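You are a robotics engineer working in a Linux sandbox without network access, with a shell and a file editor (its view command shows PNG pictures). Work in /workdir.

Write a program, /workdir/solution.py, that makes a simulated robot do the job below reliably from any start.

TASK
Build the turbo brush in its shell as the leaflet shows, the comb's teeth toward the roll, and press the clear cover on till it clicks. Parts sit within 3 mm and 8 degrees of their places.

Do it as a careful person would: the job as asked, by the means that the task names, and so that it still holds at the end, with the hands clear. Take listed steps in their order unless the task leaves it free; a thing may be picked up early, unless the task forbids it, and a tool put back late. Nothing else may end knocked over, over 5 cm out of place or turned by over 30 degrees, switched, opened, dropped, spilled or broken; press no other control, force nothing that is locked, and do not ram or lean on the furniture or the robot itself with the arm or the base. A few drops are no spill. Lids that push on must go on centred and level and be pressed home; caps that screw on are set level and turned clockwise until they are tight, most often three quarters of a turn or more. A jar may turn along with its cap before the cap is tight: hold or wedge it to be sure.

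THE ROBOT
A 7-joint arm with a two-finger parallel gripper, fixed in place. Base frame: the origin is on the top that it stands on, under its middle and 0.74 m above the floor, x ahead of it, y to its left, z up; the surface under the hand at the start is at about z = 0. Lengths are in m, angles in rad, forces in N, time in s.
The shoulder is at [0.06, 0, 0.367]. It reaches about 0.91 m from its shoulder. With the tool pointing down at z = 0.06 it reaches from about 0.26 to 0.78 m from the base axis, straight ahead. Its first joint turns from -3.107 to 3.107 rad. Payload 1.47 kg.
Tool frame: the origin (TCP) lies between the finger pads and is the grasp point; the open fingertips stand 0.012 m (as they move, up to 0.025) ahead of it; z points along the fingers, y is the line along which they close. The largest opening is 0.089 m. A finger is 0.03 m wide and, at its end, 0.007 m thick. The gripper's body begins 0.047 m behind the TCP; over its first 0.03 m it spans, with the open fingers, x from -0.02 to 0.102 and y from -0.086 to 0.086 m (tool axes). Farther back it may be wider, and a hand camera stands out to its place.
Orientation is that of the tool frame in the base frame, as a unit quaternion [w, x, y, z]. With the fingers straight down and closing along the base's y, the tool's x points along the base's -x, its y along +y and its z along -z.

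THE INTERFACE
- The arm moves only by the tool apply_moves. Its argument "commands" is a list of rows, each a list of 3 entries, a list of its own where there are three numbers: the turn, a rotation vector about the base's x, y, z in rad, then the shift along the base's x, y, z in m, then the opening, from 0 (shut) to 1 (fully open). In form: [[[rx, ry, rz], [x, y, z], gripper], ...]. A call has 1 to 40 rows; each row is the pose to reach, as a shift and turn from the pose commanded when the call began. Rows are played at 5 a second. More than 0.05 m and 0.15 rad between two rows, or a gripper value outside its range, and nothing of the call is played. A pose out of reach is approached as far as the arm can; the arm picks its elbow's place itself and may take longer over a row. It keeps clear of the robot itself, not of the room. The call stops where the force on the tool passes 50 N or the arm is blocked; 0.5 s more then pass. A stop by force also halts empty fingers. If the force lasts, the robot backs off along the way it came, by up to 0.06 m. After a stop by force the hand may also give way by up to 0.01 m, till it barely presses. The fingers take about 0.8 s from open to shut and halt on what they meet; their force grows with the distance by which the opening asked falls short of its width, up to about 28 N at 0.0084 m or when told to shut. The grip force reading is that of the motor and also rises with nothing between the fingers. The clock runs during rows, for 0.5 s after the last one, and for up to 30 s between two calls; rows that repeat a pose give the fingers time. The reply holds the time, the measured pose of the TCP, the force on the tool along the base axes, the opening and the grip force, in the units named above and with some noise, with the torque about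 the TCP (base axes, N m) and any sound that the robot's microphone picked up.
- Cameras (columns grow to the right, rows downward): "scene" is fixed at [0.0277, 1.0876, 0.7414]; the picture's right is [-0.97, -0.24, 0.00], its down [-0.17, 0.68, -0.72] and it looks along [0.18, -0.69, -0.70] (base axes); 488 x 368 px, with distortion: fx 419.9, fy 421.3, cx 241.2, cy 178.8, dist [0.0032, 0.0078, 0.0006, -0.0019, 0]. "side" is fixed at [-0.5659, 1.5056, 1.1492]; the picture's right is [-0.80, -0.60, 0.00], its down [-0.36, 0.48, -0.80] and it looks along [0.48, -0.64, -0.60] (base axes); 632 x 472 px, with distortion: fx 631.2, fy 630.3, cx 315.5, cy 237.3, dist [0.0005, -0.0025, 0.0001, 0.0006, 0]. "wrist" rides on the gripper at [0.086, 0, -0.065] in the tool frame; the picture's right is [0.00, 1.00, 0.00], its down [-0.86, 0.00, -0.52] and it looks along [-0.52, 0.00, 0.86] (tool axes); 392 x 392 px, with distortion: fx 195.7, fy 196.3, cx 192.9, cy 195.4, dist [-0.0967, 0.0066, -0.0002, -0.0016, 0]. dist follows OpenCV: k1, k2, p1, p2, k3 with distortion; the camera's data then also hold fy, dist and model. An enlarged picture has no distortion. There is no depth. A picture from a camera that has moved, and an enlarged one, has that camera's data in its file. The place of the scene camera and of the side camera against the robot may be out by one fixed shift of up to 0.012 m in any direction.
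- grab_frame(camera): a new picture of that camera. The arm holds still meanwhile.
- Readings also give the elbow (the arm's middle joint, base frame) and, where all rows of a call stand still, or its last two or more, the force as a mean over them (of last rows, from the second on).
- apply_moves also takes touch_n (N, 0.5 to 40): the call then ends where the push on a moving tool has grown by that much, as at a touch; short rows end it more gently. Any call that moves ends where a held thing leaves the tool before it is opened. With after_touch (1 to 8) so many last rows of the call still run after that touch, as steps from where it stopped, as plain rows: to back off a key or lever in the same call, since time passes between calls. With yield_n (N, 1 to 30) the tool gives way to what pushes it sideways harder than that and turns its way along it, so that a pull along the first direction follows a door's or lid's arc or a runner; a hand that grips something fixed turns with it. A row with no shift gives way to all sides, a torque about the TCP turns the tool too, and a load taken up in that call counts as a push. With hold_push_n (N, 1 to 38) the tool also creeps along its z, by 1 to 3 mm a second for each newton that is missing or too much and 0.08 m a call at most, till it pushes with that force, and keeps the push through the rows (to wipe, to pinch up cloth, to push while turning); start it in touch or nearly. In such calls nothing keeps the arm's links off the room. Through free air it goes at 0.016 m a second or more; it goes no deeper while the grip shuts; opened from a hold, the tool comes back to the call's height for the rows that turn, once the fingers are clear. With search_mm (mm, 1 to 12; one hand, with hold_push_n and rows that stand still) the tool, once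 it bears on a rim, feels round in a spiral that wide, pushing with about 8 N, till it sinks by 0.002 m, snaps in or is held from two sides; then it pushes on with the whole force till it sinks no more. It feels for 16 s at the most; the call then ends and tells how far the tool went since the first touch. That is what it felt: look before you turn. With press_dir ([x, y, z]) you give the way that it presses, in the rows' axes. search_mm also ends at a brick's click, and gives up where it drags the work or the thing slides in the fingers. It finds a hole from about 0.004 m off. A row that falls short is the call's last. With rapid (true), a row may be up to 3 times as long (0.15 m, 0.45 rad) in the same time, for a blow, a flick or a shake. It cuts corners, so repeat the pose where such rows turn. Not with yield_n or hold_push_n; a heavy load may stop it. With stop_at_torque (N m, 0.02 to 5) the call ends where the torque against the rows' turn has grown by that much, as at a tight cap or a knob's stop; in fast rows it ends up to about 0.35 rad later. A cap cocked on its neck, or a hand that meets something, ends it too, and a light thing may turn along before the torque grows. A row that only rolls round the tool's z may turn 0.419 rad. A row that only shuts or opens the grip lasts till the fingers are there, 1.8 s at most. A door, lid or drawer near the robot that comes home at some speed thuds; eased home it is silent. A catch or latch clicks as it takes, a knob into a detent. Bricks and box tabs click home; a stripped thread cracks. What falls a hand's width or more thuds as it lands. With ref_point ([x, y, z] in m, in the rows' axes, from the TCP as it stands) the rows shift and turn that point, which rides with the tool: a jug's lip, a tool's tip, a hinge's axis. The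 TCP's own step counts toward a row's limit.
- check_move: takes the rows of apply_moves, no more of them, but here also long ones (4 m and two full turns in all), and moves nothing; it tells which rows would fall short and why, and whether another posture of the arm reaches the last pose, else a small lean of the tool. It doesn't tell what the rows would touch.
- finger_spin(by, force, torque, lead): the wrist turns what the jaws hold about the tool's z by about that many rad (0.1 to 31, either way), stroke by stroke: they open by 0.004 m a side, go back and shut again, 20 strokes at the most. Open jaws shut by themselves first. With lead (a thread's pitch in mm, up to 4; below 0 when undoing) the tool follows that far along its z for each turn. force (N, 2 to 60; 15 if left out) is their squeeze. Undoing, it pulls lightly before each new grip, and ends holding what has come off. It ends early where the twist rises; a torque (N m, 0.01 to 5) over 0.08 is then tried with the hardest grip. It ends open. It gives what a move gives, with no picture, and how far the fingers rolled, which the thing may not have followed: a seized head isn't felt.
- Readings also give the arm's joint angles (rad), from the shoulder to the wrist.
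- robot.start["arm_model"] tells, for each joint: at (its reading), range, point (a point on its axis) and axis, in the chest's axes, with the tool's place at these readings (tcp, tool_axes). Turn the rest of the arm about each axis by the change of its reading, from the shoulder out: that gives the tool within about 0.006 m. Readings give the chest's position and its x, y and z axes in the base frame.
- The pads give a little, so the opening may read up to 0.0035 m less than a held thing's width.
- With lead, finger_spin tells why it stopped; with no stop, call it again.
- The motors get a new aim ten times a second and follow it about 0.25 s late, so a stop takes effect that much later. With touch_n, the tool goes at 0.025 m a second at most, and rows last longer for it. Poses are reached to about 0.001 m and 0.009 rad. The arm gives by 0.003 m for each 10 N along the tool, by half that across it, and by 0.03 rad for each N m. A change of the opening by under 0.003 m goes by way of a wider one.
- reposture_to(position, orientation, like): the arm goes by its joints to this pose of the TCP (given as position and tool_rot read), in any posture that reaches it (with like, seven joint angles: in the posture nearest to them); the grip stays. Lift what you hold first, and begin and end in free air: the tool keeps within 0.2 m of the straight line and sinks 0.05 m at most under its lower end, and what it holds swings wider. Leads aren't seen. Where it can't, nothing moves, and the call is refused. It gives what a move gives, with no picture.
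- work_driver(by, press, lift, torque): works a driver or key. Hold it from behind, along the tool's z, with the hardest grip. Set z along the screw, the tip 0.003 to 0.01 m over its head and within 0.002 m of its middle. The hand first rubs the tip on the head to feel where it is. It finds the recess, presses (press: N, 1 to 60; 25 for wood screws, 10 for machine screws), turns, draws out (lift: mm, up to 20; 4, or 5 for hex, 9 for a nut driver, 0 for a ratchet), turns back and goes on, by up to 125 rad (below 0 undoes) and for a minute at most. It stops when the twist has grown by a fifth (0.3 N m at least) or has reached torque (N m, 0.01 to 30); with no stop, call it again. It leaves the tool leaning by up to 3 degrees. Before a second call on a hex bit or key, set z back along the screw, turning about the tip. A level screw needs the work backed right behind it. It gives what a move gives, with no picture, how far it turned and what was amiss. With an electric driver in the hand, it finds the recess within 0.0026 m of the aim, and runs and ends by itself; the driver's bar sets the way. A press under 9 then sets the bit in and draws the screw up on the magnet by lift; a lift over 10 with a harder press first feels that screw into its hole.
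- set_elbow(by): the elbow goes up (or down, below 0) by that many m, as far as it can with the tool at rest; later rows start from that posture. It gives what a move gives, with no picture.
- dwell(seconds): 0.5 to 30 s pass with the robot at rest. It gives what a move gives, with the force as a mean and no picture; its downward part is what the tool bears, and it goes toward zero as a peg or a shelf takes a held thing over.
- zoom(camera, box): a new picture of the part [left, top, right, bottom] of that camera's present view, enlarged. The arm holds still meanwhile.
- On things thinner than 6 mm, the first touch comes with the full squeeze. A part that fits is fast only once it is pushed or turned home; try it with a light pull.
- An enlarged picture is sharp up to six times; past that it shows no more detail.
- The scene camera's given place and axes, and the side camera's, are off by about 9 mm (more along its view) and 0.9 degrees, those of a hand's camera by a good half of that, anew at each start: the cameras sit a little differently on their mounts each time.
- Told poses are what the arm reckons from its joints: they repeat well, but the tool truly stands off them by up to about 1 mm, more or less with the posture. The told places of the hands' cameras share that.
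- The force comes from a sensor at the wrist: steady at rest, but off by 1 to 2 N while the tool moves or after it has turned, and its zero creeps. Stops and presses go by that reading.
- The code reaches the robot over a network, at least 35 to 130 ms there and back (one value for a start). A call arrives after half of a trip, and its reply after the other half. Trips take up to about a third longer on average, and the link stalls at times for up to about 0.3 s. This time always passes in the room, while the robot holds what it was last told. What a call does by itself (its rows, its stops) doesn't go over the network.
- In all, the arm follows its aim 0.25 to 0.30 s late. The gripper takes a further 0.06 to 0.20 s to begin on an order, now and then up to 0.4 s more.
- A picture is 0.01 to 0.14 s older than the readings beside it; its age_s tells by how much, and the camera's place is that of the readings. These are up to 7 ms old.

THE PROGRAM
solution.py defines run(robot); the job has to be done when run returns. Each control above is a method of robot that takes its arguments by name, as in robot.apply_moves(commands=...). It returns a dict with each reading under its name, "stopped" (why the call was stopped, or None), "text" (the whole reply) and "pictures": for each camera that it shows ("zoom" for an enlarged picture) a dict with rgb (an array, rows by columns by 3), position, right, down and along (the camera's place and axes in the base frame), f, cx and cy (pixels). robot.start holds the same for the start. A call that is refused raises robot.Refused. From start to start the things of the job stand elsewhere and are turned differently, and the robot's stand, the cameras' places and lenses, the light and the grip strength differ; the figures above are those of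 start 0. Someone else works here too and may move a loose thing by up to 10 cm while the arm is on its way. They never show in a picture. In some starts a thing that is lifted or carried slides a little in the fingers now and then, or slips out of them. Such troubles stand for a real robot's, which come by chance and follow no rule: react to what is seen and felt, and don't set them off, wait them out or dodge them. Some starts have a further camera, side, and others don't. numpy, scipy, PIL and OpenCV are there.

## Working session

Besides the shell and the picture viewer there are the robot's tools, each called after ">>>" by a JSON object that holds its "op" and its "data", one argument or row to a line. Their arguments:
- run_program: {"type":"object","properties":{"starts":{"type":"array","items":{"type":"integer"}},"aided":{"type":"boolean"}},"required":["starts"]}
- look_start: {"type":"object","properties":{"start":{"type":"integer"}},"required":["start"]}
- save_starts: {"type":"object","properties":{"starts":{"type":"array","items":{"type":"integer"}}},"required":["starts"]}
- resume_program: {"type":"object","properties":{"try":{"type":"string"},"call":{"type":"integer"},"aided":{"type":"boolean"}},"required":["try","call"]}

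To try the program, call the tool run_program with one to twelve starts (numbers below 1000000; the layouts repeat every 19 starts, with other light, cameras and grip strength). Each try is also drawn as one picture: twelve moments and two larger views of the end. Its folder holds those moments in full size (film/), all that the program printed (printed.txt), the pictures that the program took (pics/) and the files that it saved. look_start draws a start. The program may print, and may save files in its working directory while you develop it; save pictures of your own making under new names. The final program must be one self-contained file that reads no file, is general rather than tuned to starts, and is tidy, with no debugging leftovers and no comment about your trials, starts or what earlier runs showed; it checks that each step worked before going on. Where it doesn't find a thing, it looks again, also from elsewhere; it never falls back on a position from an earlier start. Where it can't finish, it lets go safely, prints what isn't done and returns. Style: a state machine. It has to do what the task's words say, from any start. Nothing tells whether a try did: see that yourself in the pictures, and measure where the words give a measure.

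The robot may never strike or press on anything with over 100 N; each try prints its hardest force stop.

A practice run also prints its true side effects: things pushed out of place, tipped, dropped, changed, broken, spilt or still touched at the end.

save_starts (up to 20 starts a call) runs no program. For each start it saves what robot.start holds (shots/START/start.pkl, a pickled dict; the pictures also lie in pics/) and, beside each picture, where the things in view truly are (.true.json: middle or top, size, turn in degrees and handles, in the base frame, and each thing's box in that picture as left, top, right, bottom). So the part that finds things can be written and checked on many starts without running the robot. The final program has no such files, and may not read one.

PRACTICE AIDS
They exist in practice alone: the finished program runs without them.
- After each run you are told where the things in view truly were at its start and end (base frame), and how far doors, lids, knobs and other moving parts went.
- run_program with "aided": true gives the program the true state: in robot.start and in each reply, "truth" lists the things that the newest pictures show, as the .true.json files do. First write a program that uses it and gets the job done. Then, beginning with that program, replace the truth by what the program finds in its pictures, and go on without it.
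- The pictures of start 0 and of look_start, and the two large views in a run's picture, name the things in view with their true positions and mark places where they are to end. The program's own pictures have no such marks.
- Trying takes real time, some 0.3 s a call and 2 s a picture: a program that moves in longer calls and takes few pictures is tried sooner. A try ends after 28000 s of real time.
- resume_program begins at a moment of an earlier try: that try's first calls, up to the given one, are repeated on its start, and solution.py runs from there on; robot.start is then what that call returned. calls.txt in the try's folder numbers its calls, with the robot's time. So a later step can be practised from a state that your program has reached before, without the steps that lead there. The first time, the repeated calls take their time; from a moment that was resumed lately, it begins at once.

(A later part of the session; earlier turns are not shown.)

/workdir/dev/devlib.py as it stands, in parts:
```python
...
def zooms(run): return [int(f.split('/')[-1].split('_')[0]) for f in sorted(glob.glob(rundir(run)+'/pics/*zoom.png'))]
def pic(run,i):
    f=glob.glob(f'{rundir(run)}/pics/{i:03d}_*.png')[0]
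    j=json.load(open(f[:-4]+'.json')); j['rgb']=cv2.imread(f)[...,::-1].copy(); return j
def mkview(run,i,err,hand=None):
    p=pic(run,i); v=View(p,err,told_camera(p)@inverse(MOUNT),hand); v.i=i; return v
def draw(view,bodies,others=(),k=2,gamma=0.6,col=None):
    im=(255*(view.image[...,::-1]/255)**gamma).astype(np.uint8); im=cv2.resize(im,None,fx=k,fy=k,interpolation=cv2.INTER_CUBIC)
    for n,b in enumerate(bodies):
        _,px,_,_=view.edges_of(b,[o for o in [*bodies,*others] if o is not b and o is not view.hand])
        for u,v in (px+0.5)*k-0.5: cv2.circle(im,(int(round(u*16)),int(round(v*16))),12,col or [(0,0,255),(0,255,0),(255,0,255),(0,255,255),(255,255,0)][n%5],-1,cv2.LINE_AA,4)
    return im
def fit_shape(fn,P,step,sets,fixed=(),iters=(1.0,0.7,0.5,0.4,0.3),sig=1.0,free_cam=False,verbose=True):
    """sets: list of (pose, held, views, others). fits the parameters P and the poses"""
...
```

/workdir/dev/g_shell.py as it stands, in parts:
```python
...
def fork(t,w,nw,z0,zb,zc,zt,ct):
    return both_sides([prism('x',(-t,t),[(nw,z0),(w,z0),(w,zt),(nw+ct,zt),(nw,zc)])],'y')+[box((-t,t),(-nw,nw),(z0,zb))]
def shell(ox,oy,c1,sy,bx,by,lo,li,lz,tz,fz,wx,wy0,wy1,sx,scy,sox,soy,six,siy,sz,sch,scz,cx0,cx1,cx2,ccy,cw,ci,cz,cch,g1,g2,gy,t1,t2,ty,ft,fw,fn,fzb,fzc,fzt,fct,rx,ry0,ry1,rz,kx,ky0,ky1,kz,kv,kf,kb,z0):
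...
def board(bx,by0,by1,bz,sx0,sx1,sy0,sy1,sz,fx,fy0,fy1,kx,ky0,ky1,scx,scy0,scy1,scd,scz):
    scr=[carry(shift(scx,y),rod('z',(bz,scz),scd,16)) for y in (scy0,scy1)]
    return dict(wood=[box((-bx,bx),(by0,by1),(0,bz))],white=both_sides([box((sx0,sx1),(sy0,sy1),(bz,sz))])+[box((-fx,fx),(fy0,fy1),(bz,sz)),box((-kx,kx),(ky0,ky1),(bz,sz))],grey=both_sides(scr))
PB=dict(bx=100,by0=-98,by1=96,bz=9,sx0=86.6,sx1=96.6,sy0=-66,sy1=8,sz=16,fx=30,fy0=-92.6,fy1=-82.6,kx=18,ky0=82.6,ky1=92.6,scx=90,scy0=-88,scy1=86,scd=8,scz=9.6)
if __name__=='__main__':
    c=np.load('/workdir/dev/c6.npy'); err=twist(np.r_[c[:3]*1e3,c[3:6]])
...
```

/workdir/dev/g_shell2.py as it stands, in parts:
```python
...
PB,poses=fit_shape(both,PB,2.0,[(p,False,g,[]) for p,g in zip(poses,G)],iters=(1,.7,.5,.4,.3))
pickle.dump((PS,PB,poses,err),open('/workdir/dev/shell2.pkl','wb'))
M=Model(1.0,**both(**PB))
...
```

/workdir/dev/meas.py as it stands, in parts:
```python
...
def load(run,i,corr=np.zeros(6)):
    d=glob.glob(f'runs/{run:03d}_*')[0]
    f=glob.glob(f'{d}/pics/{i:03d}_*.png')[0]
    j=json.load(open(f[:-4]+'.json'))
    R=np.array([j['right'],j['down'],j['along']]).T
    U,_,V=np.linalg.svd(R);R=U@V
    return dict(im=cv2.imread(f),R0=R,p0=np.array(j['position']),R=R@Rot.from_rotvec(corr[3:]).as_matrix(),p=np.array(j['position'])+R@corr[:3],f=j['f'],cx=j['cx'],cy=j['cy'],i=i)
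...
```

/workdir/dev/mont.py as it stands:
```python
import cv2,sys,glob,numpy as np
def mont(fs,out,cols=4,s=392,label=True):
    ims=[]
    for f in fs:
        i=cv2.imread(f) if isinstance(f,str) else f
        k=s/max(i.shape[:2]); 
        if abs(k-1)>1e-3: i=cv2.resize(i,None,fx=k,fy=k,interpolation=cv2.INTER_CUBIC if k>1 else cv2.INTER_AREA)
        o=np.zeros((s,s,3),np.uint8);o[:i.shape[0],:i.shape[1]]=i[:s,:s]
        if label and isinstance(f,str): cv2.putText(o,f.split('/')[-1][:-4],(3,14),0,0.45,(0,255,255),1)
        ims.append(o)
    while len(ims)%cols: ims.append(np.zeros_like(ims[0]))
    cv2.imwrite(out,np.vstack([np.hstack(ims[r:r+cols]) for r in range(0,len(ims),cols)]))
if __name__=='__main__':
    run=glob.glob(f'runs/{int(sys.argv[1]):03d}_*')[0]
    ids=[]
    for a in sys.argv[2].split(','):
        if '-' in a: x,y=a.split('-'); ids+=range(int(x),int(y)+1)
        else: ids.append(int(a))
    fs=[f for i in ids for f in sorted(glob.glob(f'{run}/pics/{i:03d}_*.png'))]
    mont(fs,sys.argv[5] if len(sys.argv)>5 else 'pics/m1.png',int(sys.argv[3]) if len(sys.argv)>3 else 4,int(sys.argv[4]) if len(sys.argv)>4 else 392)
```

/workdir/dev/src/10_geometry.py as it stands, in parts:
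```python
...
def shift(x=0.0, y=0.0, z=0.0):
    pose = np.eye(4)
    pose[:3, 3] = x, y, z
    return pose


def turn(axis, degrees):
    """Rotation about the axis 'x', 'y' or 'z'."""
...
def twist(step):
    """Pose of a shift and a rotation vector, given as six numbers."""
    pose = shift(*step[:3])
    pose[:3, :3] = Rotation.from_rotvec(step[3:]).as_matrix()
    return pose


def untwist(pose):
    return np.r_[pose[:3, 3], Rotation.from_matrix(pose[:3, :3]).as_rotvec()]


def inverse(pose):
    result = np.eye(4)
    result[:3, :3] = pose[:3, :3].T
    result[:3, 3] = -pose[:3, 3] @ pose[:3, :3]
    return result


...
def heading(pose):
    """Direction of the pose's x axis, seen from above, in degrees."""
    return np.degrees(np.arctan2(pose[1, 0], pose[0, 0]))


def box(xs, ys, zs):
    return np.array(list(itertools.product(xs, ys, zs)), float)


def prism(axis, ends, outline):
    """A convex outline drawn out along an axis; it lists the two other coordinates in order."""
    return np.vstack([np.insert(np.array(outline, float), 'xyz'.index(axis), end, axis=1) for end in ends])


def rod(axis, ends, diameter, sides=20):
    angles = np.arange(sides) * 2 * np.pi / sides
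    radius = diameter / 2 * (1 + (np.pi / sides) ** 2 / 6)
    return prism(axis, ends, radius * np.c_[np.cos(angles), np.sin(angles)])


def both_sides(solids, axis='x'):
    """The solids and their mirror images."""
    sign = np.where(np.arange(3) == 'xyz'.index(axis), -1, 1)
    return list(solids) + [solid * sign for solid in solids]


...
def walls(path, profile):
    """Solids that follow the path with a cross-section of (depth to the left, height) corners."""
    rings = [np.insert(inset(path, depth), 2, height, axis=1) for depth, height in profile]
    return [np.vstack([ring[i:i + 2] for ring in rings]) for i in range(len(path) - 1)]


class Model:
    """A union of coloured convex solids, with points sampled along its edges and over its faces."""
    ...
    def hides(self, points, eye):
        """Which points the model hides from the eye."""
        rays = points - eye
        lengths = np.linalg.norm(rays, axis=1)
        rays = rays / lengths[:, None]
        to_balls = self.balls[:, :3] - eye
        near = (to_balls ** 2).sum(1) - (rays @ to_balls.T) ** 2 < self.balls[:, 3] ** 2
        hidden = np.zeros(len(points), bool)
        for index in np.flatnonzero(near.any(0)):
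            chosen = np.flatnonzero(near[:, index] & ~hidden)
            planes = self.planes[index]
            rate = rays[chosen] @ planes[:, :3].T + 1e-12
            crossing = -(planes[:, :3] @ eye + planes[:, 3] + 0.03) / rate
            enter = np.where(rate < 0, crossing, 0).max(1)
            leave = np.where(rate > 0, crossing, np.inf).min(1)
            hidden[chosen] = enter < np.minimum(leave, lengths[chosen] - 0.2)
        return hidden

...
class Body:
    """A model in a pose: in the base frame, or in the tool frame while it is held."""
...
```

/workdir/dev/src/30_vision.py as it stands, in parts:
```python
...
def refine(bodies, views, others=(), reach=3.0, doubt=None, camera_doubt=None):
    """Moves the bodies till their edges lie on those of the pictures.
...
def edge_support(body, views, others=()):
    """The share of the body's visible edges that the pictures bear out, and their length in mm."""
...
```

View /workdir/pics/m1.png

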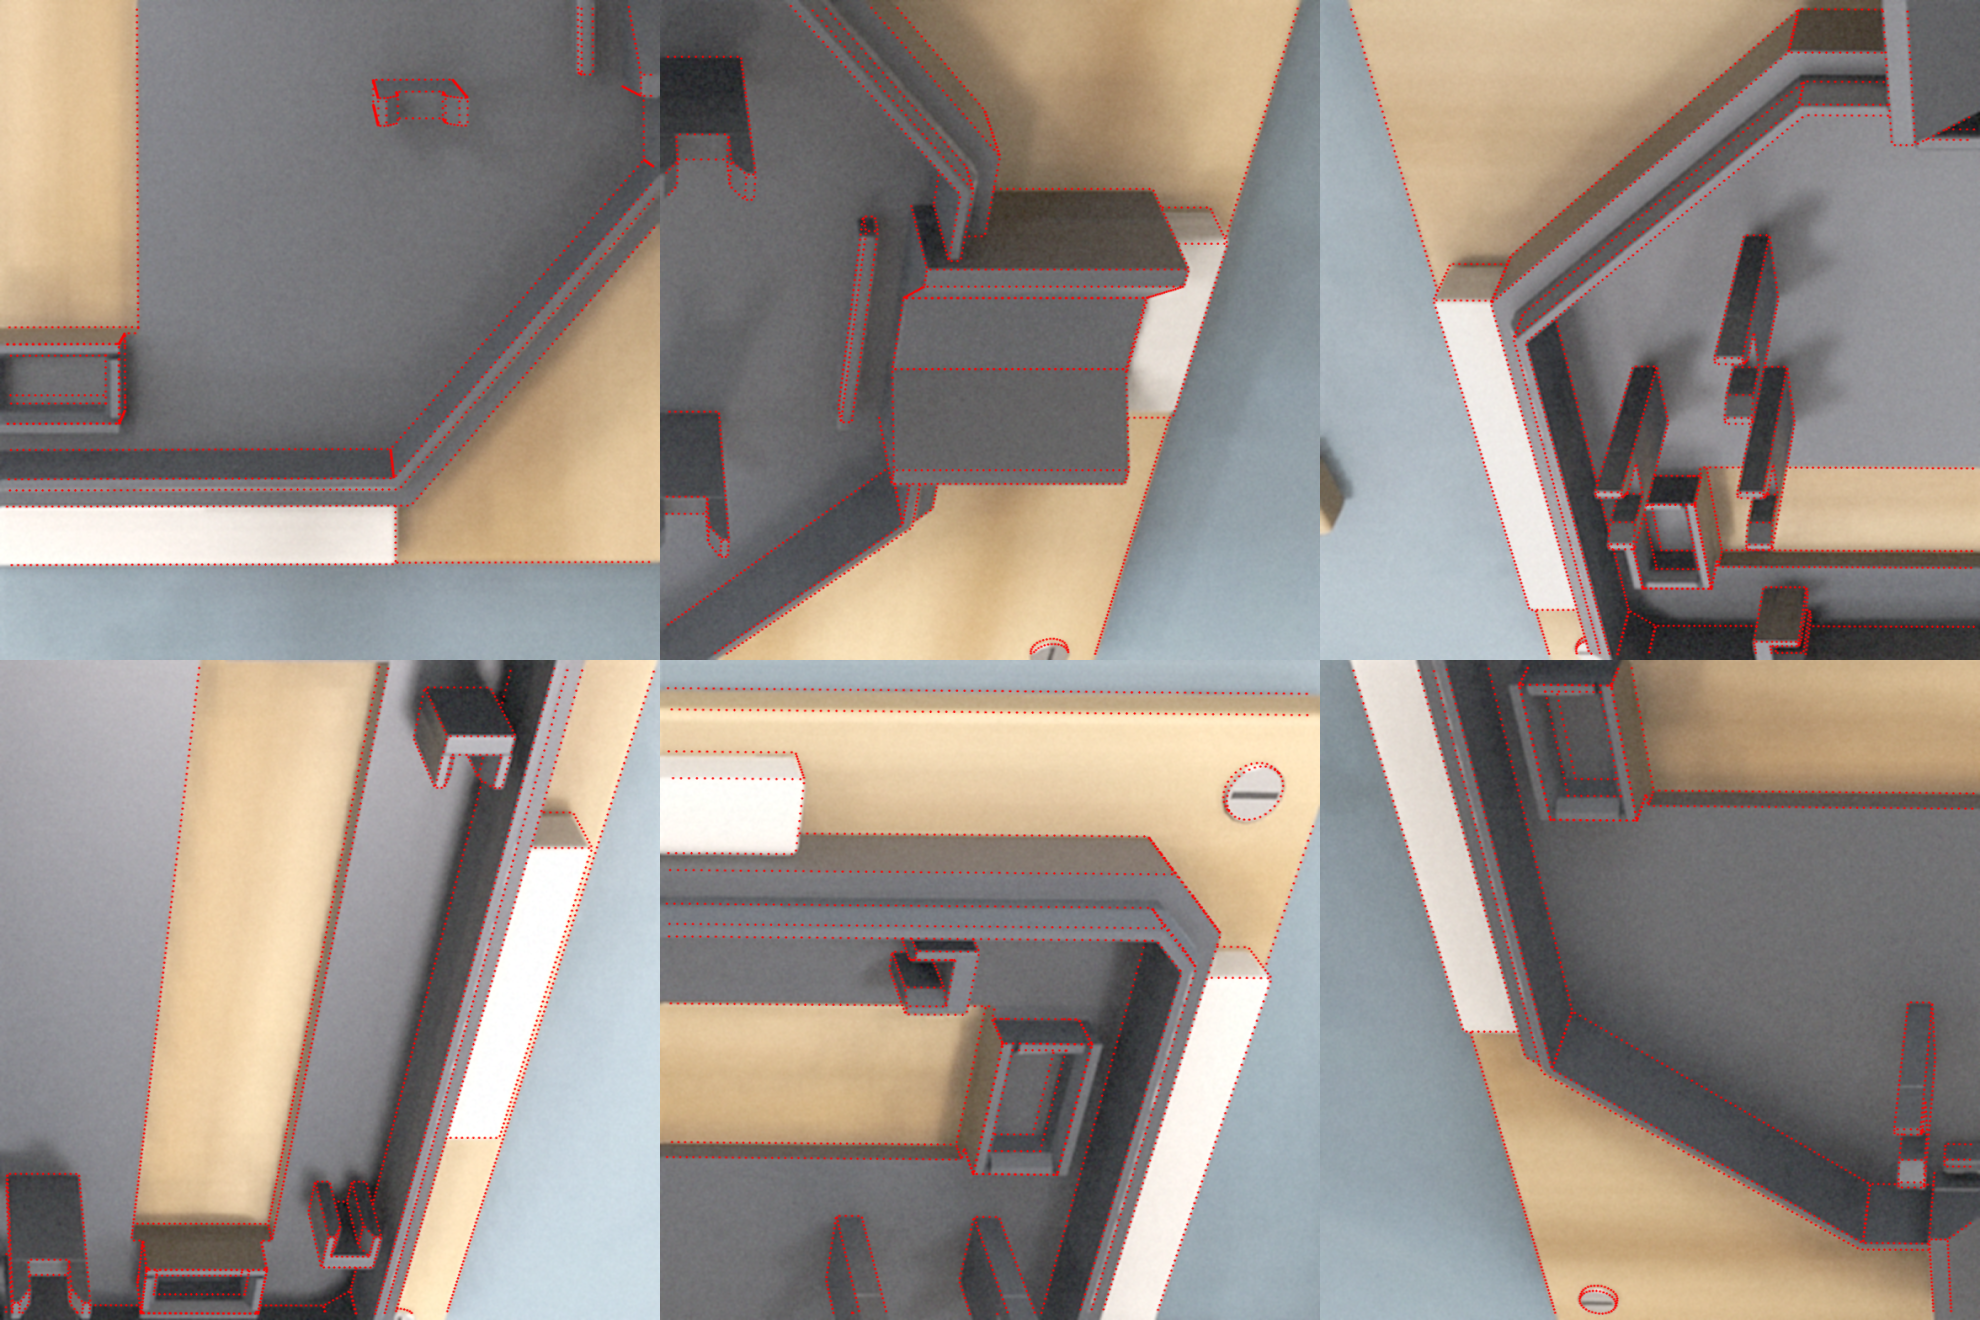

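```bash
cd /workdir/dev; cat > g_parts.py <<'EOF'
from g_shell import *
PS,PB,_,_=pickle.load(open('/workdir/dev/shell2.pkl','rb'))
SM=Model(2.0,**shell(**PS),**board(**PB))
c=np.load('/workdir/dev/c7.npy'); err=twist(np.r_[c[:3]*1e3,c[3:6]])
def block(t,w,h,n,zb,zc,ct): return dict(brass=fork(t,w,n,0,zb,zc,h,ct))
PBL=dict(t=4,w=8,h=25,n=3.3,zb=12,zc=21,ct=2.9)
def comb(l,t,h,p,tw,z0,z1,z2,o): return dict(red=[box((-l,l),(-t,t),(0,h))]+[prism('x',(k*p-tw,k*p+tw),[(t-.5,z0),(t+o,z1),(t-.5,z2)]) for k in range(-8,9)])
PC=dict(l=49.8,t=1.5,h=30,p=5,tw=1.1,z0=8.5,z1=15.5,z2=22.5,o=4)
def roll(a,ad,g0,g1,gd,h,hd,d0,d1,d2,d3,dd,bd,h2): return dict(steel=[rod('x',(-a,a),ad,12)],white=[rod('x',(g0,g1),gd),rod('x',(-h,g0),hd,16)],purple=[rod('x',(d0,d1),dd,28),rod('x',(d2,d3),dd,28),rod('x',(d1,d2),bd,24),rod('x',(d3,h2),hd,16)])
PR=dict(a=74,ad=6,g0=-60.5,g1=-52.5,gd=27,h=63,hd=11,d0=-49.2,d1=-46,d2=58,d3=61,dd=32.5,bd=21,h2=63)
def turb(a,ad,p0,p1,pd,c0,c1,cd,w0,w1,wd,h,t): return dict(steel=[rod('x',(p1,a),ad,12)],brass=[rod('x',(p0,p1),pd)],green=[rod('x',(c0,c1),cd,16),rod('x',(w0,w0+t),wd,32),rod('x',(w1-t,w1),wd,32),rod('x',(w1,h),cd,16)])
PT=dict(a=44.4,ad=6,p0=-44.3,p1=-36.3,pd=18.5,c0=-26.3,c1=-22.3,cd=11,w0=.5,w1=32.5,wd=42,h=36.5,t=1.5)
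def gear(a,ad,h,hd,d0,d1,dd): return dict(steel=[rod('x',(-a,a),ad,12)],orange=[rod('x',(-h,h),hd,16),rod('x',(d0,d1),dd,32)])
PG=dict(a=15,ad=6,h=8.2,hd=11,d0=-5,d1=3,dd=39)
def groups(V):
    G=[]
    for v in V:
        if G and np.abs(G[-1][0].told-v.told).max()<1.0: G[-1].append(v)
        else: G.append([v])
    return G
def P(x,y,z,yaw): return shift(x,y,z)@turn('z',yaw)
if __name__=='__main__':
    V=[mkview(7,i,err) for i in zooms(7) if i<=37]+[mkview(9,i,err) for i in zooms(9)]
    S=Body(SM,P(461.7,96.9,0,-135.07))
    refine([S],V,reach=2,camera_doubt=(4,4,4,1,1,1)); print(S.pose[:3,3],heading(S.pose),S.pose[2,:2]*1e3,untwist(err)*[1,1,1,1e3,1e3,1e3],edge_support(S,V))
    np.save('err10.npy',err)
    for g in groups(V):
        s=Body(SM,S.pose.copy()); refine([s],g,reach=2); print(g[0].i,len(g),g[0].told[:3,3],untwist(inverse(S.pose)@s.pose)*[1,1,1,1e3,1e3,1e3],edge_support(s,g))
    out={}; ims=[]
    for name,fn,PP,pose,run,lo,hi,fixed in (('block',block,PBL,P(308,201,0,-43),7,62,72,()),('comb',comb,PC,P(306,-26,9,-114)@shift(0,-2),7,40,59,()),
        ('roll',roll,PR,P(538,328,34,-129),8,16,61,()),('turb',turb,PT,P(601,279,34,-129),8,16,61,('a',)),('gear',gear,PG,P(698,256,34,-129),8,16,61,())):
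        V=[mkview(run,i,err) for i in zooms(run) if lo<=i<=hi]
        b=Body(Model(1.0,**fn(**PP)),pose); V=[v for v in V if edge_support(b,[v])[1]>40]
        refine([b],V,reach=3,doubt=[(3,3,3,3,3,3)]); print(name,len(V),b.pose[:3,3],heading(b.pose),edge_support(b,V))
        sets=[]
        for g in groups(V):
            s=Body(b.model,b.pose.copy()); refine([s],g,reach=2,doubt=[(1,1,1,1,1,1)]); sets.append((s.pose,False,g,[]))
        Q,poses=fit_shape(fn,PP,0.7,[(b.pose,False,V,[])],fixed=fixed)
        out[name]=Q
        b=Body(Model(1.0,**fn(**Q)),poses[0]); V.sort(key=lambda v:-edge_support(b,[v])[1]*v.focal**2)
        ims+=[draw(v,[b]) for v in V[:4]]
    pickle.dump(out,open('parts.pkl','wb'))
    mont(ims,'/workdir/pics/m1.png',4,470)
EOF
python3 g_parts.py
```

```text
[461.68  96.89   0.26] -135.04645293137415 [ 1.03 -1.74] [ 1.02 -1.05  3.5  -6.72 -4.44  5.02] (0.7469526507177089, 68452.0)
3 5 [461.9  97.2 276. ] [ 0.06  0.01 -0.05  0.81  1.54 -0.07] (0.7521752309999404, 8712.0)
10 5 [321.2  96.7 232.8] [ 0.17  0.01 -0.03 -1.3  -0.28 -0.36] (0.7418575322558316, 9630.0)
18 5 [461.7 216.6 245.9] [ 0.04 -0.02 -0.01 -0.04  1.14 -0.64] (0.7300621799157733, 9138.0)
25 5 [582.6  97.1 245.1] [-0.13 -0.05 -0.11  0.92  0.05  0.79] (0.7580292527713158, 9440.0)
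33 5 [487.8 -20.3 245.8] [-0.1  -0.18 -0.14 -0.31 -1.32  0.7 ] (0.7621644075579664, 9584.0)
2 4 [349.7  97.3 388.6] [-0.03  0.05 -0.12 -2.   -1.87 -0.39] (0.8165678283886332, 5350.0)
8 4 [500.8 104.9 265.3] [ 0.07 -0.12  0.12  2.07 -1.24 -0.01] (0.7927146155481228, 2516.0)
13 4 [340.9   4.9 265. ] [-0.31 -0.14 -0.22 -0.17  0.66  0.8 ] (0.7944287548574102, 3004.0)
19 4 [458.3 156.  217.1] [-0.35  0.33  0.2  -0.6   0.56  0.05] (0.8071535856143573, 1642.0)
24 4 [633.7 121.1 342.5] [ 0.04 -0.03  0.13  1.89 -0.15  0.23] (0.7792628255208409, 4728.0)
30 4 [490.3  97.8 236.5] [-0.08  0.18  0.16  1.53 -1.45  0.02] (0.8049768251224099, 2320.0)
35 4 [517.2  82.  219.6] [0.09 0.12 0.32 2.48 0.58 0.05] (0.8078300849460965, 2390.0)
block 4 [308.02 200.52   0.73] -43.74041008440529 (0.8791538873635484, 692.0)
t=3.95(±0.04,-0.0), w=7.95(±0.05,-0.1), h=24.93(±0.18,-0.1), n=3.37(±0.05,+0.1), zb=11.77(±0.22,-0.2), zc=21.94(±0.22,+0.9), ct=2.76(±0.10,-0.1)
comb 12 [304.16 -25.35   9.51] -113.81952112909468 (0.8164533007698059, 5721.0)
l=49.78(±0.06,-0.0), t=1.52(±0.02,+0.0), h=29.33(±0.09,-0.7), p=5.00(±0.00,-0.0), tw=1.09(±0.02,-0.0), z0=11.81(±0.29,+3.3), z1=14.54(±0.11,-1.0), z2=21.99(±0.20,-0.5), o=3.76(±0.05,-0.2)
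roll 20 [538.21 327.86  33.32] -128.75989283218817 (0.5948294975626998, 9616.0)
a=73.55(±0.08,-0.5), ad=5.04(±0.07,-1.0), g0=-60.15(±0.09,+0.3), g1=-51.94(±0.09,+0.6), gd=27.14(±0.08,+0.1), h=63.35(±0.10,+0.4), hd=10.79(±0.13,-0.2), d0=-48.14(±0.09,+1.1), d1=-45.02(±0.08,+1.0), d2=56.78(±0.09,-1.2), d3=59.99(±0.09,-1.0), dd=32.09(±0.05,-0.4), bd=20.93(±0.03,-0.1), h2=63.32(±0.14,+0.3)
turb 16 [601.22 279.    34.2 ] -129.2992640449552 (0.6036310123693939, 13631.0)
ad=3.97(±0.04,-2.0), p0=-43.63(±0.13,+0.7), p1=-35.64(±0.13,+0.7), pd=19.38(±0.09,+0.9), c0=-26.38(±0.14,-0.1), c1=-22.25(±0.13,+0.1), cd=10.66(±0.09,-0.3), w0=0.28(±0.12,-0.2), w1=32.39(±0.12,-0.1), wd=42.86(±0.04,+0.9), h=36.36(±0.15,-0.1), t=1.60(±0.03,+0.1)
gear 11 [698.49 254.53  33.1 ] -129.45333179229647 (0.5672441809074869, 3877.0)
a=14.43(±0.08,-0.6), ad=3.57(±0.10,-2.4), h=8.37(±0.05,+0.2), hd=10.78(±0.13,-0.2), d0=-4.09(±0.06,+0.9), d1=3.95(±0.05,+0.9), dd=37.55(±0.08,-1.5)
```

View /workdir/pics/m1.png

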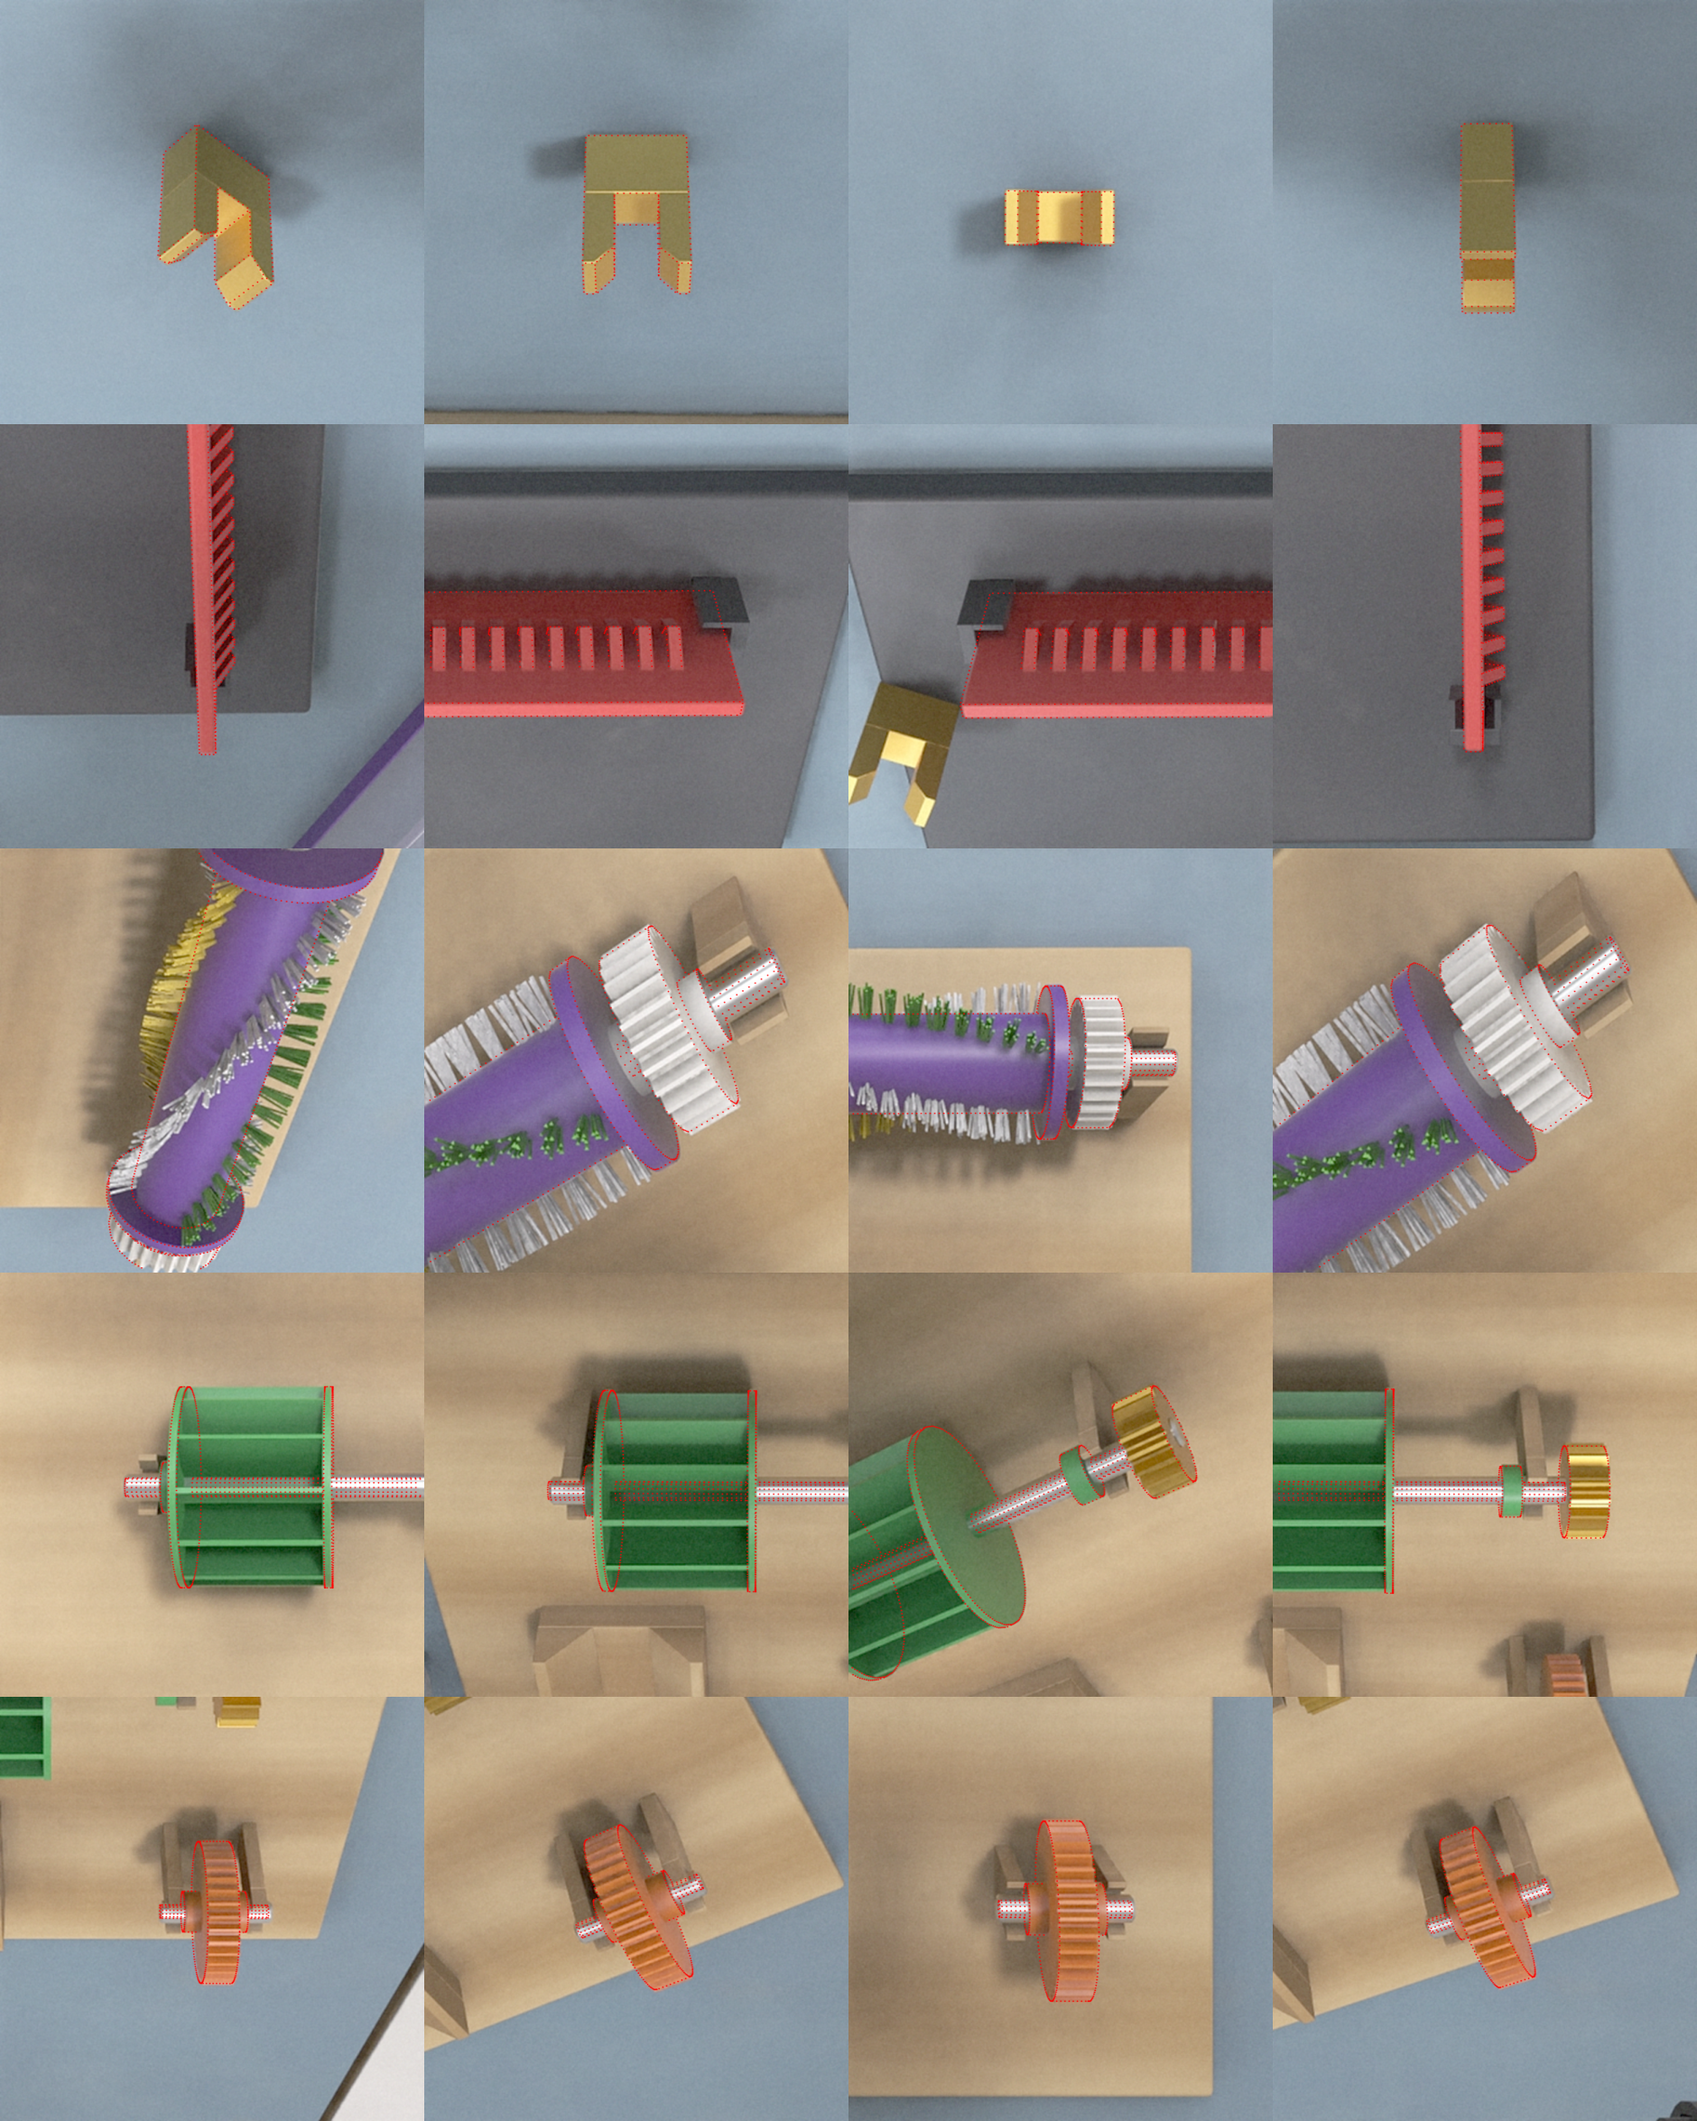

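```bash
cd /workdir/dev; python3 - <<'EOF'
from devlib import *
ims=[]
for run,I in ((8,(64,67,71,74)),(7,[i for i in zooms(7) if i>=76])):
    for i in I:
        p=pic(run,i); ims.append((255*(p['rgb'][...,::-1]/255.)**0.7).astype(np.uint8)); cv2.putText(ims[-1],f"{i} f{p['f']:.0f}",(3,14),0,0.5,(0,255,255),1)
for i in (176,182,186,202): p=pic(14,i); ims.append((255*(p['rgb'][...,::-1]/255.)**0.7).astype(np.uint8))
mont(ims,'/workdir/pics/m1.png',5,392)
EOF
```

```text
(no output)
```

View /workdir/pics/m1.png

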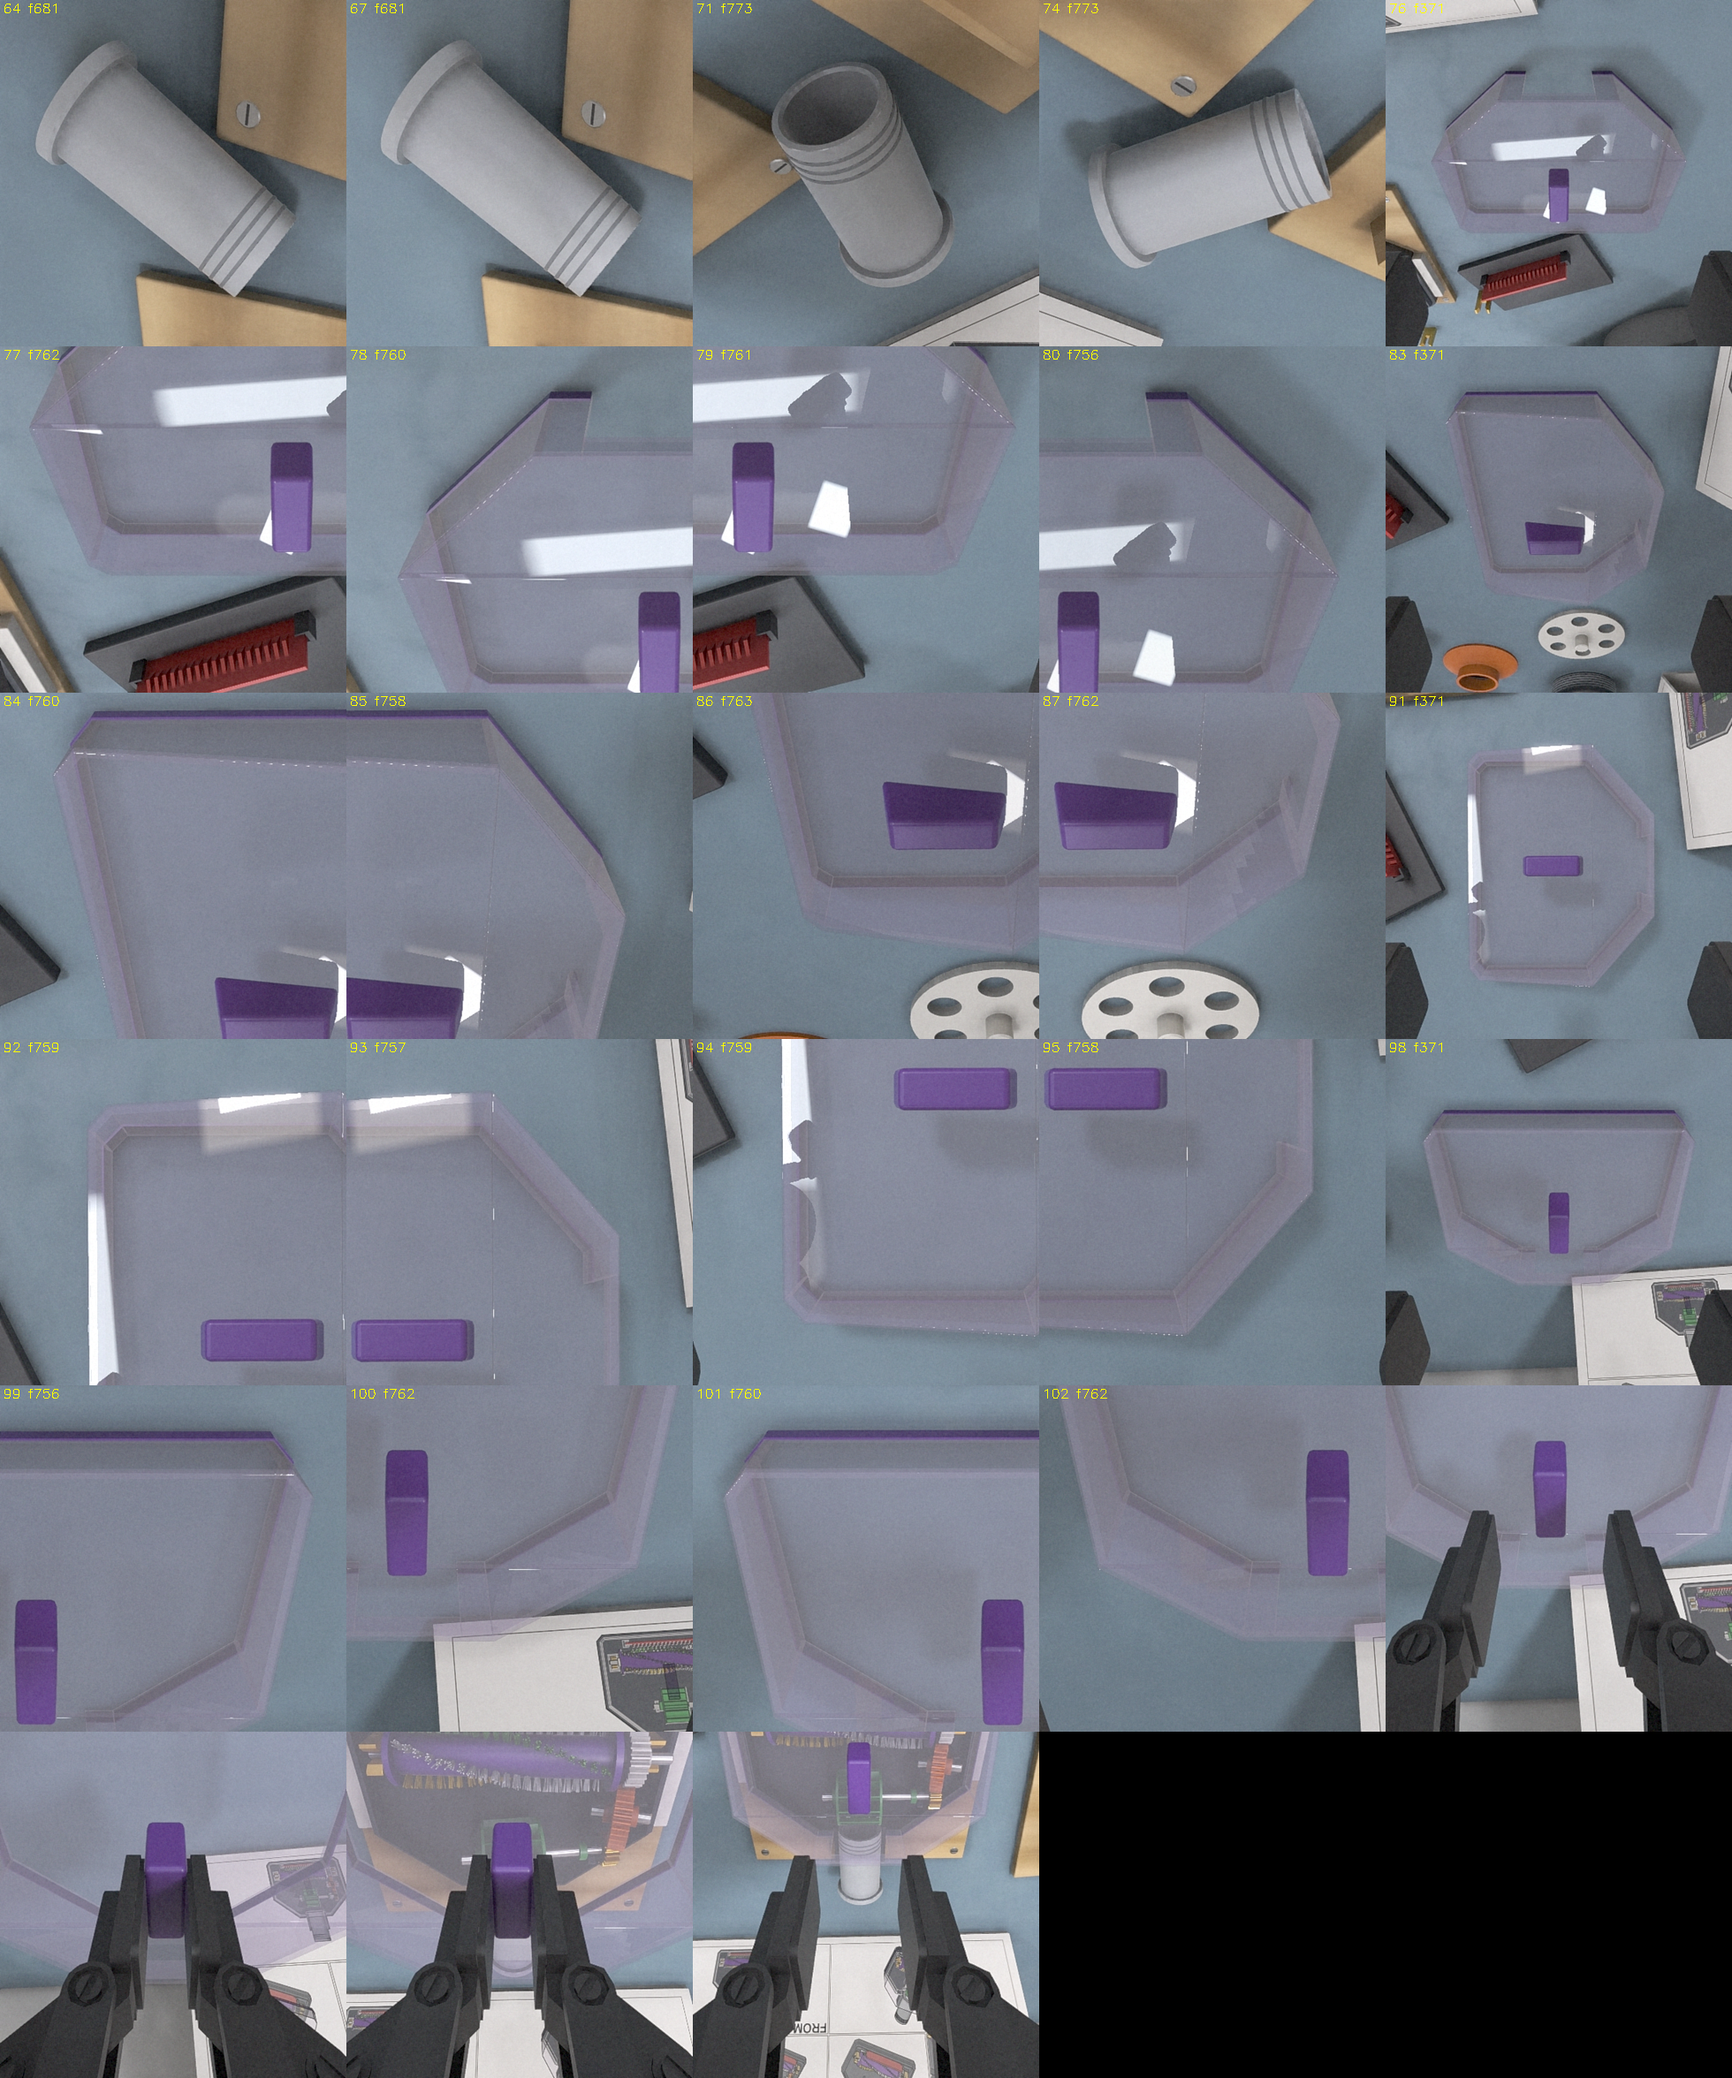

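```bash
cd /workdir/dev; python3 - <<'EOF'
import re
s=open('src/10_geometry.py').read()
s=s.replace("        for index in np.flatnonzero(near.any(0)):","        for index in np.flatnonzero(near.any(0) & (self.colours != 'clear')):")
open('src/10_geometry.py','w').write(s)
EOF
cat > g_parts2.py <<'EOF'
from g_parts import *
err=np.load('err10.npy')
def neck(l,d,fd,fw,bd,r0,rp,rw,rd):
    return dict(grey=[rod('x',(-l,-l+fw),fd,32),rod('x',(-l+fw,l),d,32)],dark=[rod('x',(-l-.05,l+.05),bd,32)]+[rod('x',(r0+k*rp,r0+k*rp+rw),rd,32) for k in range(3)])
PN=dict(l=33,d=35,fd=41,fw=4,bd=29,r0=19,rp=4,rw=1.3,rd=35.4)
def cover(ox,oy,c1,sy,bx,kx,rz,rt,z0,z1,z2,hx,hy0,hy1,hy2,hy3,hz):
    path=np.array([(0,-oy),(ox-c1,-oy),(ox,-oy+c1),(ox,sy),(bx,oy),(kx,oy)])
    h=lambda y: z0+(z1-z0)*(y+oy)/(sy+oy)
    front=[(s*x,y,z) for x,y in path[1:4] for s in (1,-1) for z in (rz,h(y))]
    back=[(s*x,y,z) for (x,y),t in zip(path[3:5],(z1,z2)) for s in (1,-1) for z in (rz,t)]
    return dict(clear=[np.array(front),np.array(back)],purple=both_sides(walls(path,[(0,0),(0,rz),(rt,rz),(rt,0)]))+[prism('x',(-hx,hx),[(hy0,h(hy0)),(hy1,h(hy1)),(hy3,hz),(hy2,hz)])])
PV=dict(ox=86,oy=68,c1=8,sy=24,bx=36,kx=23,rz=6,rt=3,z0=32,z1=45,z2=45,hx=7,hy0=-26,hy1=16.5,hy2=-22.5,hy3=13.5,hz=58)
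def tipz(gap): return 59.098+np.sqrt(55**2-(gap/2-9)**2)+61-150
def finger(gap,px,pt,pl,rx,rt,r0,cx,cz,dz,dy):
    z=tipz(gap)+dz; y=gap/2+dy
    return dict(black=both_sides([prism('y',(y,y+pt),[(-px,z-pl),(px,z-pl),(px,z-cz),(px-cx,z),(cx-px,z),(-px,z-cz)]),box((-rx,rx),(y+pt,y+rt),(z-pl,z-r0))],'y'))
PF=dict(px=15.5,pt=7,pl=39,rx=8.5,rt=13,r0=9,cx=1,cz=1,dz=0,dy=0)
if __name__=='__main__':
    ims=[];out={}
    for name,fn,PP,pose,run,lo,hi,fixed in (('neck',neck,PN,P(615,106,19,-165-90)@turn('y',3),8,64,74,('l',)),('cover',cover,PV,P(370,-162,0,-140),7,76,102,('hz',))):
        V=[mkview(run,i,err) for i in zooms(run) if lo<=i<=hi]
        b=Body(Model(1.5,**fn(**PP)),pose)
        refine([b],V,reach=4,doubt=[(3,3,3,3,6,6)]); print(name,len(V),b.pose,heading(b.pose),edge_support(b,V))
        Q,poses=fit_shape(fn,PP,1.0,[(b.pose,False,V,[])],fixed=fixed,iters=(2,1.5,1,.7,.5,.4))
        out[name]=Q
        b=Body(Model(1.0,**fn(**Q)),poses[0]); V.sort(key=lambda v:-edge_support(b,[v])[1]*v.focal**2); print(edge_support(b,V))
        ims+=[draw(v,[b]) for v in V[:4]]
    print(zooms(8)[:14])
    for i,gap in zip(zooms(8)[:8:2],(89,44.5,17.8,0)):
        v=mkview(8,i,err); ims.append(draw(v,[Body(Model(1.0,**finger(gap,**PF)),np.eye(4),True)],gamma=0.45))
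    for i,gap in zip(zooms(8)[1:8:2],(89,44.5,17.8,0)):
        v=mkview(8,i,err); ims.append(draw(v,[Body(Model(1.0,**finger(gap,**PF)),np.eye(4),True)],gamma=0.45))
    mont(ims,'/workdir/pics/m1.png',4,490)
EOF
python3 g_parts2.py; head -12 ../runs/008_start10/printed.txt | cut -c1-200
```

```text
neck 4 [[ -0.29  -0.96  -0.01 615.11]
 [  0.96  -0.29   0.05 105.72]
 [ -0.05   0.     1.    19.67]
 [  0.     0.     0.     1.  ]] 106.74636312126465 (0.8054579907014265, 3780.0)
d=35.12(±0.06,+0.1), fd=40.95(±0.09,-0.0), fw=4.38(±0.05,+0.4), bd=30.97(±0.15,+2.0), r0=19.04(±0.05,+0.0), rp=3.98(±0.03,-0.0), rw=1.30(±0.04,+0.0), rd=35.58(±0.09,+0.2)
(0.8420611085860437, 3685.0)
cover 20 [[  -0.77    0.64   -0.    370.14]
 [  -0.64   -0.77    0.01 -162.51]
 [   0.      0.01    1.     -0.57]
 [   0.      0.      0.      1.  ]] -140.06681173653212 (0.4563687465218785, 28336.5)
ox=85.91(±0.02,-0.1), oy=67.87(±0.02,-0.1), c1=7.27(±0.04,-0.7), sy=24.22(±0.04,+0.2), bx=36.39(±0.04,+0.4), kx=22.78(±0.06,-0.2), rz=6.03(±0.04,+0.0), rt=2.17(±0.02,-0.8), z0=30.47(±0.06,-1.5), z1=44.80(±0.07,-0.2), z2=44.01(±0.08,-1.0), hx=6.70(±0.02,-0.3), hy0=-25.28(±0.06,+0.7), hy1=17.69(±0.06,+1.2), hy2=-21.77(±0.06,+0.7), hy3=13.66(±0.07,+0.2)
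(0.520664614926135, 28566.0)
[3, 6, 10, 13, 16, 17, 19, 20, 21, 22, 23, 26, 27, 28]
go [ 0.4625 -0.0038  0.291 ] err [0.     0.0001 0.    ] 0.0 None [1.299, -0.536, -1.185, 2.313, -0.555, 1.115, -2.705] [] 0.9
0.0887 0.1
go [ 0.4625 -0.0037  0.291 ] err [ 0.      0.     -0.0001] 0.0 None [1.299, -0.536, -1.185, 2.313, -0.555, 1.115, -2.705] [] 1.23
0.0439 0.1
go [ 0.4625 -0.0037  0.2909] err [ 0.      0.     -0.0001] 0.0 None [1.299, -0.536, -1.185, 2.313, -0.555, 1.115, -2.705] [] 1.0
0.018 0.0
go [ 0.4625 -0.0037  0.2908] err [0. 0. 0.] 0.0 None [1.299, -0.536, -1.185, 2.313, -0.555, 1.115, -2.707] [] 1.13
0.0 20.9
every row is in reach
go [0.632  0.2539 0.2039] err [-0.      0.      0.0001] 0.004 None [3.005, -1.15, -2.267, 0.934, -0.291, 1.545, -1.972] [] 1.47
every row is in reach
go [0.5279 0.3382 0.181 ] err [ 0.0006 -0.0004 -0.0001] 0.003 None [3.061, -0.777, -2.159, 1.759, -1.023, 1.121, -1.147] [] 1.12
```

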